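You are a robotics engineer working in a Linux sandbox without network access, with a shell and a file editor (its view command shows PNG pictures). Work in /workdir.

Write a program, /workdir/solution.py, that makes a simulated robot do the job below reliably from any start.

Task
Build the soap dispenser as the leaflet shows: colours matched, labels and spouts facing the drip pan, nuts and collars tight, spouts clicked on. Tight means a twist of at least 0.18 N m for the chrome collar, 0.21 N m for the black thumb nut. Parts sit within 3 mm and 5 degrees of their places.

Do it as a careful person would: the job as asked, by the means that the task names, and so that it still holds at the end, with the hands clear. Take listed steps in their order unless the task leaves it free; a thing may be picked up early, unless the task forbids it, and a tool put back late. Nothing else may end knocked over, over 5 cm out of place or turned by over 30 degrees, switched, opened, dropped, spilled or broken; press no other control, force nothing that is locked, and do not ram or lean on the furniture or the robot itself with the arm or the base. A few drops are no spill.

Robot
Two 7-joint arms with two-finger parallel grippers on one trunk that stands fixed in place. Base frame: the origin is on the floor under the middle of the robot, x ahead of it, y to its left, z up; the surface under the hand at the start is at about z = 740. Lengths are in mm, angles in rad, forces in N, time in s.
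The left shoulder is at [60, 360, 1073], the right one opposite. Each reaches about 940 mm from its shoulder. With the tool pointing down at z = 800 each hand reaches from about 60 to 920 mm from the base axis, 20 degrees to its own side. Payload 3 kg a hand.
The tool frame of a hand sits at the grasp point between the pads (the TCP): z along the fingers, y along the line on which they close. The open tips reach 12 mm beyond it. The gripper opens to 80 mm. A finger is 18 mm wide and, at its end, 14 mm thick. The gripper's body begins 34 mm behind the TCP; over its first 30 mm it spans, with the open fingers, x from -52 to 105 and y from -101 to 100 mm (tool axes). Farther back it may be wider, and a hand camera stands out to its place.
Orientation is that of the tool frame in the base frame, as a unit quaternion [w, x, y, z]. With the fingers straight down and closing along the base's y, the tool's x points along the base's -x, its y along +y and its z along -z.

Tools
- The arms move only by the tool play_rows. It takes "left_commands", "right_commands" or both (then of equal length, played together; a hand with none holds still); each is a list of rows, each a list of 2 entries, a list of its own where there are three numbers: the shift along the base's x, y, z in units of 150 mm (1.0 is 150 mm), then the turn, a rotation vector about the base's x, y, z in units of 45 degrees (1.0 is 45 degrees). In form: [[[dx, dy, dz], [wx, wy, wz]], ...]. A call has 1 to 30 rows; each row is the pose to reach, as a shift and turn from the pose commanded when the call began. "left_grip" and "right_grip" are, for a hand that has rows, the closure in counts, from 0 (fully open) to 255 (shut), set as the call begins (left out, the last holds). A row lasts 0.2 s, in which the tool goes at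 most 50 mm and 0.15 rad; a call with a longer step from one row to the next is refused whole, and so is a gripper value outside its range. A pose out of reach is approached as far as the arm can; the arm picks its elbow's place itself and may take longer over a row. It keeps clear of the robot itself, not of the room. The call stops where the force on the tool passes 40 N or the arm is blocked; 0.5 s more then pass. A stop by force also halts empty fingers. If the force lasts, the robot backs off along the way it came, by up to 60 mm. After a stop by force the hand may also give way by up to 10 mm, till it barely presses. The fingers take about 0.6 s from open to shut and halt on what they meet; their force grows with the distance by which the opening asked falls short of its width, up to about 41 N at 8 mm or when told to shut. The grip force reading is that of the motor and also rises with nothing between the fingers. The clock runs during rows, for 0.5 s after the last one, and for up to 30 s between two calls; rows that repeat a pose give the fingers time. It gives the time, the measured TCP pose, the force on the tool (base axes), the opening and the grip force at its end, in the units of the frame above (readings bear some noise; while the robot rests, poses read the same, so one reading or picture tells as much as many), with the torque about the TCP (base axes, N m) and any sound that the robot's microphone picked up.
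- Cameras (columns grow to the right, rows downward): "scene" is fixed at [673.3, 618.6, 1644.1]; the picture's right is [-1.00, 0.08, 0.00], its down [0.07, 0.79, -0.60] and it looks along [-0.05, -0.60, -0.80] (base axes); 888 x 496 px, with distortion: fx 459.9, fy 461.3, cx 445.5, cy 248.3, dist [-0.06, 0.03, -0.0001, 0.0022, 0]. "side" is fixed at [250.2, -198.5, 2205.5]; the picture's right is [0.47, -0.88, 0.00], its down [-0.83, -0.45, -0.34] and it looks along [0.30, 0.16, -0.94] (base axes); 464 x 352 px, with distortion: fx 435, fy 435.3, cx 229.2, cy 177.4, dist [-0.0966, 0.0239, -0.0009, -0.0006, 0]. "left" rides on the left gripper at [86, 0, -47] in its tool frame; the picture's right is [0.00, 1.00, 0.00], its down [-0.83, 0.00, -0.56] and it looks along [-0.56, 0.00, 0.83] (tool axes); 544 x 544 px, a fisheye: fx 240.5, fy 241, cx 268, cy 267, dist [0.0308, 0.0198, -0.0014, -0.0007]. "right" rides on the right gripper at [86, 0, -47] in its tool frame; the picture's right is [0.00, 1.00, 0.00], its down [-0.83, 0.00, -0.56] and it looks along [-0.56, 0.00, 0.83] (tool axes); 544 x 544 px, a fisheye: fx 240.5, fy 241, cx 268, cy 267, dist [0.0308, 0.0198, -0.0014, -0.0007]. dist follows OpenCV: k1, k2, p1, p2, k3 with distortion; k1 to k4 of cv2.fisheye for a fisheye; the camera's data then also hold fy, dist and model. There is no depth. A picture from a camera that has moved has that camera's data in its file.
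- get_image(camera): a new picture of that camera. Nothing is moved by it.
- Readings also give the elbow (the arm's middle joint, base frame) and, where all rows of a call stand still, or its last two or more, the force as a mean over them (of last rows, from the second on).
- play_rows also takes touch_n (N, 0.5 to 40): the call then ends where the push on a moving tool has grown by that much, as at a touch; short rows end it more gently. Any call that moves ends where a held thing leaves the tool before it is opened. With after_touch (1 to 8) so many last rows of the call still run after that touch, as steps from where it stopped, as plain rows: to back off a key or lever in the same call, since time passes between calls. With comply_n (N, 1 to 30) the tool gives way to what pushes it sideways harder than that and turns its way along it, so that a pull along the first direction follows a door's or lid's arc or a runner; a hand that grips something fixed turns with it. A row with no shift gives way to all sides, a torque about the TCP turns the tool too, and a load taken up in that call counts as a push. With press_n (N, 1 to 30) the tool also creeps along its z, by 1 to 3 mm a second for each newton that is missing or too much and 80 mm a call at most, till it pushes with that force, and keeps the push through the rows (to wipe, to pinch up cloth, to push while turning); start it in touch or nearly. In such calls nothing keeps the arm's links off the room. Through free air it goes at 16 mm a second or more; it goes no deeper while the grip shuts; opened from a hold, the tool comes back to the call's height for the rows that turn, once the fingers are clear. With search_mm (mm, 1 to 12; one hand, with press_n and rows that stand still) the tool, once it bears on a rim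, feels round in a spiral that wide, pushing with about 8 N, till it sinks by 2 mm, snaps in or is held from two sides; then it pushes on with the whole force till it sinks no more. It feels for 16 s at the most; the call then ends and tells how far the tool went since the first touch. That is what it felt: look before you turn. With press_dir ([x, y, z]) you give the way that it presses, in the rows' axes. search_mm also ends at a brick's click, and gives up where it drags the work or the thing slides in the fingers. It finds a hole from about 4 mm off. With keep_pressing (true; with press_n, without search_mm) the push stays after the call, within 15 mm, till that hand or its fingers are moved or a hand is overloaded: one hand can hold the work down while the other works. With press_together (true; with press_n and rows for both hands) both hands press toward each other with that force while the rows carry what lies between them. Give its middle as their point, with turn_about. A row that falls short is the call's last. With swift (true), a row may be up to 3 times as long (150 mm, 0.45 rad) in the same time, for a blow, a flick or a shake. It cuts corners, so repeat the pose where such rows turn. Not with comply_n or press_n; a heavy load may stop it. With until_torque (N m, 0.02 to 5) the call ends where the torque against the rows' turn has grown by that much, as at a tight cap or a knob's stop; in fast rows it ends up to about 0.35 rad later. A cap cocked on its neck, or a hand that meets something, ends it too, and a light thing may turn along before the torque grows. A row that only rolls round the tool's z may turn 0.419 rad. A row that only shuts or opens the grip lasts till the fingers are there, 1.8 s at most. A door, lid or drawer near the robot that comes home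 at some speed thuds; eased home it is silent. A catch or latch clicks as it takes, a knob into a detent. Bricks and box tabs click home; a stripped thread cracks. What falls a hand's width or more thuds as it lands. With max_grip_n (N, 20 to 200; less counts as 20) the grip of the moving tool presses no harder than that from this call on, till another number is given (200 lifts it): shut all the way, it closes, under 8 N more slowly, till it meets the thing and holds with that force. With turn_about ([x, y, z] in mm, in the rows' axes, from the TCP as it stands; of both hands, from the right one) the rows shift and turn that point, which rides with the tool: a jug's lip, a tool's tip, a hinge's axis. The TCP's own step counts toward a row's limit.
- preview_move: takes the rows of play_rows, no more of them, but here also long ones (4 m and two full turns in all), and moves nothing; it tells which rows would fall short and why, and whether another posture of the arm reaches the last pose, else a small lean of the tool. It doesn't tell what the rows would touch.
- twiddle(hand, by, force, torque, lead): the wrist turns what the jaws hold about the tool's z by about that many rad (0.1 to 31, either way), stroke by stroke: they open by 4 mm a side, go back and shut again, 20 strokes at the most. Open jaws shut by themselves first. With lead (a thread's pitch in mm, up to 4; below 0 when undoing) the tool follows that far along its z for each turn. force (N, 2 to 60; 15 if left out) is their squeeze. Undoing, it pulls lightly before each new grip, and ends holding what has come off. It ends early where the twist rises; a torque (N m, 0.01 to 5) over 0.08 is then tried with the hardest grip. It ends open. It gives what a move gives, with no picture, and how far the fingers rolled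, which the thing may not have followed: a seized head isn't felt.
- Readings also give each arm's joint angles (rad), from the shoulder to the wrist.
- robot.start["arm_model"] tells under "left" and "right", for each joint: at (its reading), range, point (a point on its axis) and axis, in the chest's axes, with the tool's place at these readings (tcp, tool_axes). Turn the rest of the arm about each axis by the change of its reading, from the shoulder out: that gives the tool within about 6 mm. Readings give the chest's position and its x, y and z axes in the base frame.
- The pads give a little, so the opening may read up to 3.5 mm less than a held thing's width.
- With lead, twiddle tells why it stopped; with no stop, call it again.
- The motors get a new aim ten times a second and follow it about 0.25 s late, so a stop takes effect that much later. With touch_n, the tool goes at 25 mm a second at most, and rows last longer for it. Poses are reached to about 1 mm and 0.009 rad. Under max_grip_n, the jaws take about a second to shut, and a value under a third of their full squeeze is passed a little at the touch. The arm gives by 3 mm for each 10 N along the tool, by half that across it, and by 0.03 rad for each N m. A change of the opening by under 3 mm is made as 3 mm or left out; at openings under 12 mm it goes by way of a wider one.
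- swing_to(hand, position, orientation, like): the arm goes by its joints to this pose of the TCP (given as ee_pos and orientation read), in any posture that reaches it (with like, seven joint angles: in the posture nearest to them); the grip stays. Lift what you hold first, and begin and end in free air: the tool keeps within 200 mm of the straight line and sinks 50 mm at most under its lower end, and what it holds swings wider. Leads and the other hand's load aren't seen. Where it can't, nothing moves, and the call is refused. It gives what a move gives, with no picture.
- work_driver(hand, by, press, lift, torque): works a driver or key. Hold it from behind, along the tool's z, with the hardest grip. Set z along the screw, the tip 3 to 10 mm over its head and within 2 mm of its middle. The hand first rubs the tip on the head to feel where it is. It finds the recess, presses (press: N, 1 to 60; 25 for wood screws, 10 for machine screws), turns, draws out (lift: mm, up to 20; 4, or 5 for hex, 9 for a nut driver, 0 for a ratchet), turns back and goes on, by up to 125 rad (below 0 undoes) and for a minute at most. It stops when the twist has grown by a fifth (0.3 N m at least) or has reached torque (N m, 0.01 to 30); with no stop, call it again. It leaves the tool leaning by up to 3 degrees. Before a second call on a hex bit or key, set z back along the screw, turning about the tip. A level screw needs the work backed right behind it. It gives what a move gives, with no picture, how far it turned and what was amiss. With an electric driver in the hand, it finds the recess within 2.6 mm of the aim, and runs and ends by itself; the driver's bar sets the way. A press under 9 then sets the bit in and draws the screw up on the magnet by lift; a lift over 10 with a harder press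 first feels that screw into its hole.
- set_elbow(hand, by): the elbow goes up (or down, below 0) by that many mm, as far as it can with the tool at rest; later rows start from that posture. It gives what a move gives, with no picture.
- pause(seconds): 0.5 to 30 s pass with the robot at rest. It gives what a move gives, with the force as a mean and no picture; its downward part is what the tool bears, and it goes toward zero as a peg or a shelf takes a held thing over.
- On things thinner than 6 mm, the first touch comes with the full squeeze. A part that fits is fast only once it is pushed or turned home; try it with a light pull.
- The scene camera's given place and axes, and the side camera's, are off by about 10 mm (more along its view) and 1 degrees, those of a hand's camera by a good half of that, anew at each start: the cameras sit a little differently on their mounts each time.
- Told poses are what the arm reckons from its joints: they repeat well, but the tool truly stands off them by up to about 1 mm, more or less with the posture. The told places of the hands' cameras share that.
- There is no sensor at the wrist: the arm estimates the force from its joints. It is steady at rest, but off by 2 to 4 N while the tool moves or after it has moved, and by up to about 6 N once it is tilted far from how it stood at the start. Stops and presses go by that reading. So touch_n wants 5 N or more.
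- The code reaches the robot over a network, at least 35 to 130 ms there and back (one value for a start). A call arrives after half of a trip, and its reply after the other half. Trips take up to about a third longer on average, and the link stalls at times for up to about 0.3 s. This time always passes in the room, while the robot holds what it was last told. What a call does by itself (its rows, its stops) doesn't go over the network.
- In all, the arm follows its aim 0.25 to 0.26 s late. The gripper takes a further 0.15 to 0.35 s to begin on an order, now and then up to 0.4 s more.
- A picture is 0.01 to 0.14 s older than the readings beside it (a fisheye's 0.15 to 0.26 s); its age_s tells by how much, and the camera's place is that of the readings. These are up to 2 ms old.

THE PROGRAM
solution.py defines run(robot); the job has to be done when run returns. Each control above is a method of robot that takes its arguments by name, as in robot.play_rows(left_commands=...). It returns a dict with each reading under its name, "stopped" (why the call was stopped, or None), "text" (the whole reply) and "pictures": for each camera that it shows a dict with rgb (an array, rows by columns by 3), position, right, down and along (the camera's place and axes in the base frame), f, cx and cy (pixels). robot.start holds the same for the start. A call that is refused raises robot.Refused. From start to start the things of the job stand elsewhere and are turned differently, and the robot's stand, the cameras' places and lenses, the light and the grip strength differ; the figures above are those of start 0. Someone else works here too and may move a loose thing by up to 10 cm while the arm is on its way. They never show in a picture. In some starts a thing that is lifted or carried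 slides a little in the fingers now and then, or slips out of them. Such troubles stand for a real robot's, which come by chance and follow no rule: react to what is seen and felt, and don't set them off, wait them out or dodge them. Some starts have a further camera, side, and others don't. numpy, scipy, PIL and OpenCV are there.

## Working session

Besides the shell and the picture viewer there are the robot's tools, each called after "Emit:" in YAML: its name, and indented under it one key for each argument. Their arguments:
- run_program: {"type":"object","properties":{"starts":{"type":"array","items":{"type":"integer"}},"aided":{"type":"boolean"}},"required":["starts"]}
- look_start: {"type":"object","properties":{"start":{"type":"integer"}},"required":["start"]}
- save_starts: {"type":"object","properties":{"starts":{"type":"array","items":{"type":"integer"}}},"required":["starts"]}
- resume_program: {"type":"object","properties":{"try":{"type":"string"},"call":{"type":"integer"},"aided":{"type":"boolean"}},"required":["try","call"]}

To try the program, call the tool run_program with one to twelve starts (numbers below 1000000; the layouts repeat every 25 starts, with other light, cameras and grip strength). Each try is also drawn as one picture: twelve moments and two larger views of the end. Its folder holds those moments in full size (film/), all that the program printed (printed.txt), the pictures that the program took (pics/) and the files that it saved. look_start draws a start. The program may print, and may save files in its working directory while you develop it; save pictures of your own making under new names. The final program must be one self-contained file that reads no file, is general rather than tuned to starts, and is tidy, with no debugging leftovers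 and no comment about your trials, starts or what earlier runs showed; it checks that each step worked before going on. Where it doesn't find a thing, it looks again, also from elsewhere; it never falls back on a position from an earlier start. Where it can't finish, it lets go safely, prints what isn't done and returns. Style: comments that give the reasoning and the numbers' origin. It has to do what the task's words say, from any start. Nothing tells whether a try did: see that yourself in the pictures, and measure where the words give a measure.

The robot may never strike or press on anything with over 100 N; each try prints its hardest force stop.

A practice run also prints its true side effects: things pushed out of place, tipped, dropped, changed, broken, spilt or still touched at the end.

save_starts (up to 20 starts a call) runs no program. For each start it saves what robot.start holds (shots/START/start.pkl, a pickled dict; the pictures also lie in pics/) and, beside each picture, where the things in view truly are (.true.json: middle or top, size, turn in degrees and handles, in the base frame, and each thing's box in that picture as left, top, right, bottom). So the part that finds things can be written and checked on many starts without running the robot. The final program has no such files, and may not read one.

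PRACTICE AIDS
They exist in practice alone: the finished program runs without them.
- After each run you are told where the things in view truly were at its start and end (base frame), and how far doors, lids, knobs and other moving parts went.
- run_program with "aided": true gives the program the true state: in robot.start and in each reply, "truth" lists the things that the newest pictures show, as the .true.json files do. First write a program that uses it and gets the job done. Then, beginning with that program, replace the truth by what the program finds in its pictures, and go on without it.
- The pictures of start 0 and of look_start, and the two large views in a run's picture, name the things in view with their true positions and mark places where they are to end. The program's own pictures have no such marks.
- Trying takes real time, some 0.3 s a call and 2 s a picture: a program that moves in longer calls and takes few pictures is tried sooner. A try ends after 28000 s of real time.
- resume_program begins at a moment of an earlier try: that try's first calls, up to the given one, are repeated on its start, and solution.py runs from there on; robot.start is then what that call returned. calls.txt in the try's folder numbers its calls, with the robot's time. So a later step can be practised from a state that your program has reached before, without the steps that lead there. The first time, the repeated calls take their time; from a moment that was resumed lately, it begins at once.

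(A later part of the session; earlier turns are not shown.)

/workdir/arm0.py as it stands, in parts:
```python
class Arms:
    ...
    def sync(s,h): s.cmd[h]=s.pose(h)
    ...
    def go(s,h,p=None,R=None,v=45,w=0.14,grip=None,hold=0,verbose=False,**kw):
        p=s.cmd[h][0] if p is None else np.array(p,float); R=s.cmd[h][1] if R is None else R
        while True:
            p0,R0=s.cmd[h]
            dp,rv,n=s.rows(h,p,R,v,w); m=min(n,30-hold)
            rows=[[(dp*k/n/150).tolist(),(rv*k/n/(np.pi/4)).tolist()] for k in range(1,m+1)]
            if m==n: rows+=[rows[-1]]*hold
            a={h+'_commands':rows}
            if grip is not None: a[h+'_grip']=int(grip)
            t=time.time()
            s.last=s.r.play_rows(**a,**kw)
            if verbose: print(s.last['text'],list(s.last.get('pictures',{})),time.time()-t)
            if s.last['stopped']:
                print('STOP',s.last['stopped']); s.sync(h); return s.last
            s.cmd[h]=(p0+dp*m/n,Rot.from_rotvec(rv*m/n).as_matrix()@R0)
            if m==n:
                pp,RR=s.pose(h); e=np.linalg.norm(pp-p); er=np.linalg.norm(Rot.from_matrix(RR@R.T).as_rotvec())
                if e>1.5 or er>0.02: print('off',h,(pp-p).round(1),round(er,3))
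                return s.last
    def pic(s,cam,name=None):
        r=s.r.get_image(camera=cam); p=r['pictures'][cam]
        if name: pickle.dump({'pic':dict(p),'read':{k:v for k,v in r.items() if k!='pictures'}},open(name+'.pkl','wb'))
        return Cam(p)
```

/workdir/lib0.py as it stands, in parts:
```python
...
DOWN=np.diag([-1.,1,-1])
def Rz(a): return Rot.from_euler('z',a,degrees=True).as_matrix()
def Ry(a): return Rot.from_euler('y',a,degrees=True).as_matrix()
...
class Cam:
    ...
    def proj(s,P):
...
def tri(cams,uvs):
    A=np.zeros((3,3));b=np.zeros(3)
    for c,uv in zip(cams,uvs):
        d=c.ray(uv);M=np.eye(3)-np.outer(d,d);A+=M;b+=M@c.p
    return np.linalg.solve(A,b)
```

```bash
cd /workdir; ls -R runs/003_start0 | head -60; cut -c1-300 runs/003_start0/printed.txt | head -60; cut -c1-400 runs/003_start0/calls.txt
```

```text
runs/003_start0:
calls.txt
film
film.png
l0.pkl
l1.pkl
l2.pkl
l3.pkl
l4.pkl
l5.pkl
l6.pkl
pics
printed.txt
solution.py

runs/003_start0/film:
00_0s.png
01_0s.png
02_7s.png
03_7s.png
04_7s.png
05_12s.png
06_12s.png
07_13s.png
08_13s.png
09_13s.png
10_13s.png
11_13s.png

runs/003_start0/pics:
000_left.json
000_left.png
000_right.json
000_right.png
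000_scene.json
000_scene.png
000_side.json
000_side.png
002_right.json
002_right.png
004_right.json
004_right.png
007_right.json
007_right.png
009_right.json
009_right.png
011_right.json
011_right.png
013_right.json
013_right.png
016_right.json
016_right.png
017_scene.json
017_scene.png
t: 2.4
left_ee_pos: [581.2, 326.4, 1015.5]
left_orientation: [0.0, 0.0, 1.0, 0.0]
left_wrist_force: [-1.6, 1.0, 1.0]
left_ft_torque: [0.0, -0.24, 0.11]
left_finger_gap: 80.0
left_finger_force: 0.0
left_joint angles: [0.049, -0.01, 0.016, 2.234, 0.0, 0.918, 0.065]
left_elbow: [138.8, 355.1, 1390.2]
right_ee_pos: [800.1, -60.2, 999.8]
right_orientation: [0.299, 0.0, 0.954, -0.001]
right_wrist_force: [-3.2, 1.8, 0.5]
right_ft_torque: [-0.04, -0.06, -0.25]
right_finger_gap: 80.0
right_finger_force: 0.0
right_joint angles: [0.454, 0.634, -0.073, 1.531, -0.442, 0.452, 0.754]
right_elbow: [290.0, -254.0, 1279.0]
right joints allow a turn about the tool's z of: [2.094, -4.712]
chest position: [-0.1, -0.2, 1072.9]
chest axes: [[1.0, 0.0, 0.0], [0.0, 1.0, 0.0], [0.0, 0.0, 1.0]] [] 1.6541821956634521
off right [-20.9  10.3  -1.5] 0.026
off right [-21.2  10.5  -1.7] 0.026
off right [-53.7 -78.  -71. ] 0.026
off right [-53.5 -77.8 -70.4] 0.03
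off right [ -74.5 -153.7 -140.3] 0.026
STOP stopped in row 3 (right hand): the force on the tool passed its limit at 40 N (the readings are from after the stop); the commanded pose is now the measured one
taken dict_keys(['stopped', 'text', 'taken', 'truth', 'pictures'])
{'stopped': None, 'text': 'right hand would fall short: row 1 (row 1: the arm is stretched; short by 438.0 mm and 0.0 rad; no clear posture reaches the last pose from here)', 'right hand would fall short': 'row 1 (row 1: the arm is stretched; short by 438.0 mm and 0.0 rad; no clear posture reaches t
1 2.4 s play_rows
2 2.4 s get_image
3 4.3 s play_rows
4 4.4 s get_image
5 6.7 s play_rows
6 6.8 s get_image
7 7.9 s play_rows
8 8.2 s get_image
9 9.7 s play_rows
10 9.8 s get_image
11 10.8 s play_rows
12 10.9 s get_image
13 12.3 s play_rows
14 12.4 s get_image
15 12.5 s get_image
16 12.6 s preview_move
```

View /workdir/runs/003_start0/film.png

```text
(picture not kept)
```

```bash
cd /workdir; cat > rect.py <<'E'
from lib0 import *
def load(f): return Cam(pickle.load(open(f,'rb'))['pic'])
def rect(c,O,U,V,w,h,s,interp=cv2.INTER_CUBIC):
    u,v=np.meshgrid(np.arange(int(w*s))/s,np.arange(int(h*s))/s)
    P=np.array(O,float)+u[...,None]*np.array(U,float)+v[...,None]*np.array(V,float)
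    m=c.proj(P).astype(np.float32)
    return cv2.remap(np.ascontiguousarray(c.rgb[:,:,::-1]),m[...,0],m[...,1],interp)
E
python3 -c "
from rect import *
ims=[cv2.rotate(load(f'runs/003_start0/l{k}.pkl').rgb[:,:,::-1].copy(),cv2.ROTATE_180) for k in range(6)]
cv2.imwrite('v/a.png',np.vstack([np.hstack(ims[:3]),np.hstack(ims[3:])]))
"
```

```text
(no output)
```

View /workdir/v/a.png

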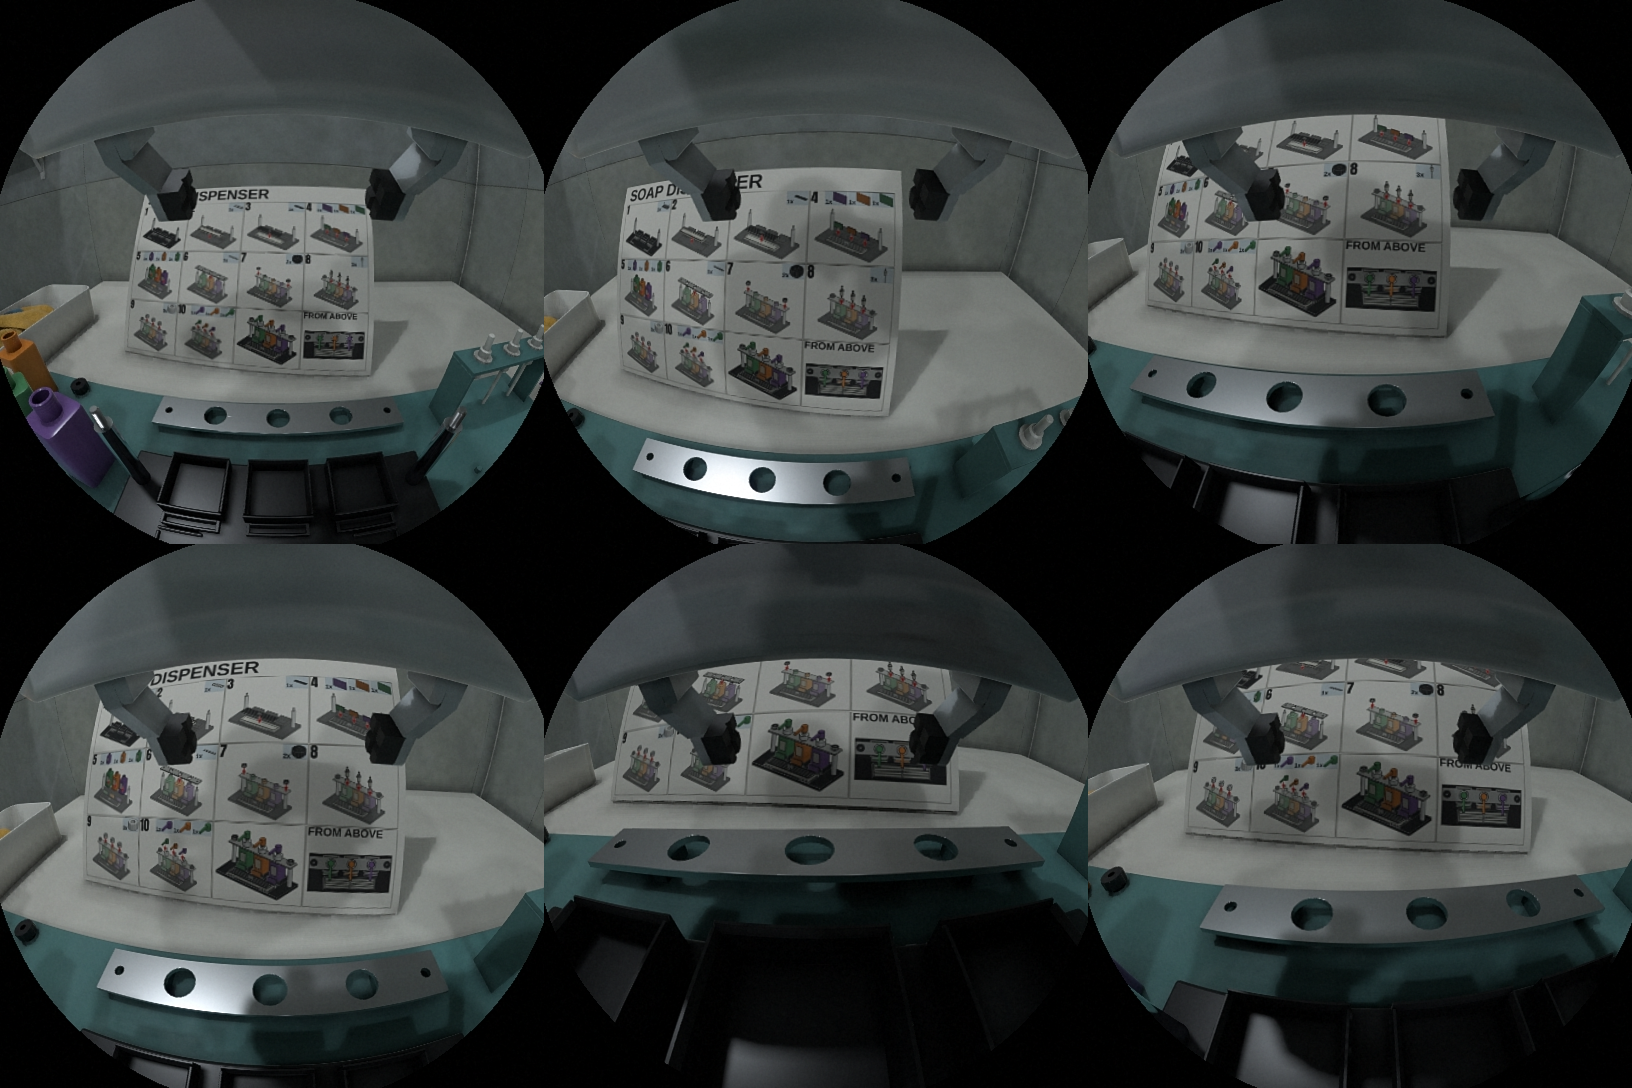

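```bash
cd /workdir; python3 -c "
from rect import *
C=[load(f'runs/003_start0/l{k}.pkl') for k in range(6)]
def un(u,v): return [543-u,543-v]
BL=tri([C[0],C[3],C[5]],[un(126,351),un(84,879-544),un(1185-1088,833-544)])
BR=tri([C[0],C[1],C[3]],[un(372,376),un(889-544,416),un(399,914-544)])
TR=tri([C[1],C[0]],[un(901-544,170),un(372,186)])
print(BL,BR,TR)
U=(BR-BL)/np.linalg.norm(BR-BL);V=(BR-TR);V-=U*(U@V);h=np.linalg.norm(V);V/=h;w=np.linalg.norm(BR-BL);print(w,h,V)
for k in (1,3,2,5): cv2.imwrite(f'v/l{k}.png',np.clip(rect(C[k],BL-V*h,U,V,w,h,3.6)*1.6,0,255))
"
```

```text
[994.80973729 203.60675965 735.49307918] [ 951.77781041 -205.65981942  735.82663274] [1024.30300079 -192.28166826  998.86595679]
411.52277061369256 272.3987751017115 [-0.25830959  0.02637265 -0.96570215][ WARN:0@0.396] global loadsave.cpp:1063 imwrite_ Unsupported depth image for selected encoder is fallbacked to CV_8U.
```

View /workdir/v/l3.png

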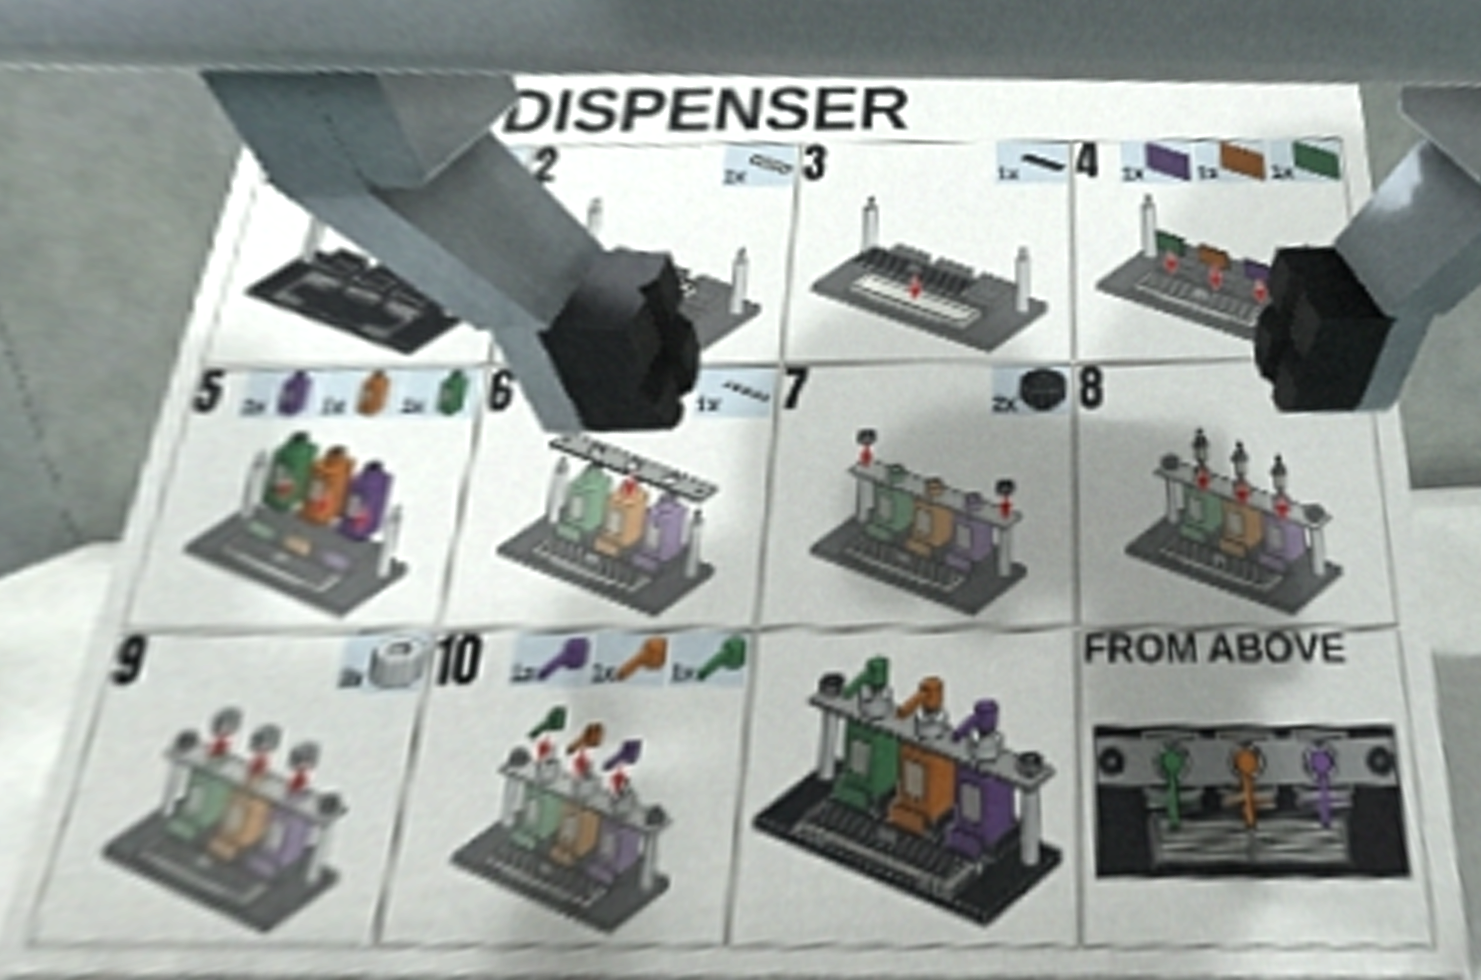

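```bash
cd /workdir; python3 - <<'E'
s=open('arm0.py').read()
s=s.replace("if e>1.5 or er>0.02: print('off',h,(pp-p).round(1),round(er,3))","if e>2.5 or er>0.03 or 'short' in s.last['text']:\n                    print('off',h,(pp-p).round(1),round(er,3),[(k,v) for k,v in s.last.items() if 'short' in k or 'note' in k or 'short' in str(v) and k!='text'])\n                    if 'short' in s.last['text']: s.sync(h)")
s+='''
SH={'left':np.array([60,360,1073.]),'right':np.array([60,-360,1073.])}
def margin(h,p,R):
    z=R[:,2]; f=np.array(p)-207*z-SH[h]; a=f@z; r=np.linalg.norm(f-a*z)
    return 719.3-np.hypot(a,r-88)
def lookat(T,d,yaw,tilt):
    """tool pose with camera axis through T at distance d; tilt>0 leans the tool's z toward the camera's view"""
    R=Rz(yaw)@Ry(-tilt)@DOWN
    ax=R@np.array([-0.563,0,0.8265]); c=np.array(T,float)-d*ax
    return c-R@np.array([86,0,-47.]),R
'''
open('arm0.py','w').write(s)
E
cat > e2.py <<'E'
def run(robot):
    A=Arms(robot); k=[0]
    def v(h,T,d,yaw,tilt,name):
        p,R=lookat(T,d,yaw,tilt)
        m=margin(h,p,R)
        if m<3: print('skip',name,m); return
        c=A.cmd[h][0]
        if np.linalg.norm(c[:2]-p[:2])>60 and min(c[2],p[2])<900:
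            A.go(h,[c[0],c[1],max(c[2],900)]); 
            q=np.array([p[0],p[1],max(p[2],900)]); A.go(h,q,R)
        A.go(h,p,R,hold=1); A.pic(h,f'{name}{k[0]:02d}_{h[0]}'); print(name,k[0],p.round(),round(m)); k[0]+=1
    A.go('left',[450,400,1050])
    for T,d,yaw,tilt in [((750,-60,760),260,0,-15),((750,-60,760),260,0,15),((750,-60,760),230,40,0),((750,-60,760),230,90,0),((750,-60,760),230,-40,0),((740,-60,760),230,-90,0),((760,-60,760),160,0,-20),((770,-60,780),150,0,10),((730,-60,760),150,0,-34),((740,-130,760),170,0,-25),((783,-185,850),130,0,15)]:
        v('right',T,d,yaw,tilt,'base')
    for T,d,yaw,tilt in [((858,-345,860),150,0,0),((858,-345,850),140,0,30),((858,-345,820),150,0,42)]:
        v('right',T,d,yaw,tilt,'pump')
    for T,d,yaw,tilt in [((717,-280,760),130,0,-15),((717,-280,760),130,0,20),((674,-449,760),130,0,-15),((674,-449,760),130,0,20),((674,-449,760),130,-90,10),((576,-377,750),120,0,-20),((576,-377,750),120,0,20),((576,-377,750),120,170,15),((623,-60,750),140,0,-20),((623,-60,750),140,0,20),((623,-60,750),140,90,10)]:
        v('right',T,d,yaw,tilt,'r')
    A.go('right',A.cmd['right'][0]+[0,0,120])
    A.go('right',[500,-350,1050],DOWN)
    for T,d,yaw,tilt in [((790,220,830),200,0,-10),((790,227,830),160,0,20),((853,295,820),150,-20,35),((790,200,850),170,-60,0),((628,215,760),130,0,-25),((628,215,760),120,0,20),((628,215,760),130,-90,10),((602,357,750),115,0,-20),((602,357,750),115,0,20),((640,340,750),130,-90,0),((670,170,760),120,0,0)]:
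        v('left',T,d,yaw,tilt,'l')
    A.go('left',A.cmd['left'][0]+[0,0,150])
    # the hand, seen by the other one
    A.go('right',[560,-130,1000],DOWN)
    for yaw in (0,45,90,-90):
        A.go('right',None,Rz(yaw)@DOWN)
        p,R=lookat((560,-130,1040),380,-90,56); A.go('left',p,R,hold=1); A.pic('left',f'hand{yaw}')
E
cat lib0.py arm0.py e2.py > solution.py
```

```text
(no output)
```

Emit:
run_program:
  starts: [0]
  aided: true

```text
start 0: the program ran to its end; ended at 135 s after 103 calls; force stops 0; side effects: none; picture: runs/004_start0/film.png
truly, at the start (base frame, mm): white drip pan middle [623.0, -60.0, 755.0], turned -90.0 degrees; steel grid middle [674.0, -449.0, 758.0], turned -89.0 degrees; green flask middle [791.0, 227.0, 803.0], turned -113.0 degrees; green name tile middle [628.0, 285.0, 762.0], turned -90.0 degrees; white pump middle [858.0, -290.0, 812.0], turned -90.0 degrees; orange flask middle [853.0, 295.0, 803.0], turned -90.0 degrees; orange name tile middle [628.0, 145.0, 762.0], turned -90.0 degrees; white pump middle [858.0, -345.0, 812.0], turned -90.0 degrees; purple flask middle [785.0, 141.0, 803.0], turned 82.0 degrees; purple name tile middle [628.0, 215.0, 762.0], turned -90.0 degrees; white pump middle [858.0, -400.0, 812.0], turned -90.0 degrees; steel locking bar middle [871.0, -60.0, 762.0], turned -90.0 degrees; chrome collar middle [602.0, 357.0, 749.0], turned 118.0 degrees; green spout middle [576.0, -377.0, 749.0], turned -104.0 degrees; chrome collar middle [771.0, 309.0, 757.0], turned 61.0 degrees; orange spout middle [717.0, -270.0, 759.0], turned -57.0 degrees
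truly, at the end (base frame, mm): white drip pan middle [623.0, -60.0, 755.0], turned -90.0 degrees; steel grid middle [674.0, -449.0, 758.0], turned -89.0 degrees; green flask middle [791.0, 227.0, 803.0], turned -113.0 degrees; green name tile middle [628.0, 285.0, 762.0], turned -90.0 degrees; white pump middle [858.0, -290.0, 812.0], turned -90.0 degrees; orange flask middle [853.0, 295.0, 803.0], turned -90.0 degrees; orange name tile middle [628.0, 145.0, 762.0], turned -90.0 degrees; white pump middle [858.0, -345.0, 812.0], turned -90.0 degrees; purple flask middle [785.0, 141.0, 803.0], turned 82.0 degrees; purple name tile middle [628.0, 215.0, 762.0], turned -90.0 degrees; white pump middle [858.0, -400.0, 812.0], turned -90.0 degrees; steel locking bar middle [871.0, -60.0, 762.0], turned -90.0 degrees; chrome collar middle [602.0, 357.0, 749.0], turned 118.0 degrees; green spout middle [576.0, -377.0, 749.0], turned -104.0 degrees; chrome collar middle [771.0, 309.0, 757.0], turned 61.0 degrees; orange spout middle [717.0, -270.0, 759.0], turned -57.0 degrees
base 0 [735. -60. 938.] 11
base 1 [648. -60. 907.] 192
base 2 [717. -88. 903.] 95
base 3 [ 750. -103.  903.] 70
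base 4 [717. -32. 903.] 72
base 5 [740. -17. 903.] 44
skip base -48.155640623865
base 6 [758. -60. 856.] 79
skip base -89.21441959696142
skip base -30.97108712300144
base 7 [ 780. -185.  912.] 116
pump 8 [ 860. -345.  937.] 4
pump 9 [ 830. -345.  913.] 128
pump 10 [ 808. -345.  878.] 166
r 11 [ 745. -280.  815.] 60
r 12 [ 708. -280.  821.] 211
r 13 [ 702. -449.  815.] 102
r 14 [ 665. -449.  821.] 252
r 15 [ 674. -451.  822.] 189
r 16 [ 611. -377.  793.] 177
r 17 [ 575. -377.  805.] 343
r 18 [ 572. -376.  805.] 237
r 19 [653. -60. 812.] 73
r 20 [606. -60. 817.] 234
r 21 [623. -65. 819.] 184
l 22 [784. 220. 951.] 26
l 23 [757. 227. 909.] 162
l 24 [813. 310. 884.] 148
l 25 [785. 208. 944.] 62
l 26 [665. 215. 809.] 91
l 27 [627. 215. 815.] 275
l 28 [628. 213. 822.] 226
l 29 [638. 357. 788.] 150
l 30 [606. 357. 802.] 313
l 31 [640. 327. 810.] 223
l 32 [688. 170. 812.] 148
```

```bash
cd /workdir; cat > sheet.py <<'E'
import sys,glob,os
from rect import *
def sheet(files,out,cols=3,gain=1.0,gamma=0.7,crop=None,scale=1):
    ims=[]
    for f in files:
        im=cv2.imread(f) if f.endswith('png') else load(f).rgb[:,:,::-1].copy()
        if crop: im=im[crop[1]:crop[3],crop[0]:crop[2]]
        im=(255*np.clip(im/255*gain,0,1)**gamma).astype(np.uint8)
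        if scale!=1: im=cv2.resize(im,None,fx=scale,fy=scale,interpolation=cv2.INTER_CUBIC)
        cv2.putText(im,os.path.basename(f)[:-4],(5,20),0,0.6,(0,255,255),2); ims.append(im)
    while len(ims)%cols: ims.append(ims[0]*0)
    cv2.imwrite(out,np.vstack([np.hstack(ims[i:i+cols]) for i in range(0,len(ims),cols)]))
E
python3 -c "
from sheet import *
d='runs/004_start0/'
sheet(sorted(glob.glob(d+'base*.pkl'))+[d+'pump08_r.pkl'],'v/a.png',crop=(0,20,544,430))
sheet(sorted(glob.glob(d+'pump*.pkl'))[1:]+sorted(glob.glob(d+'r*.pkl'))[:10],'v/b.png',crop=(0,60,544,430))
sheet(sorted(glob.glob(d+'l*.pkl')),'v/c.png',crop=(0,60,544,430))
sheet(sorted(glob.glob(d+'hand*.pkl')),'v/d.png',cols=2,scale=1.4)
"
```

```text
(no output)
```

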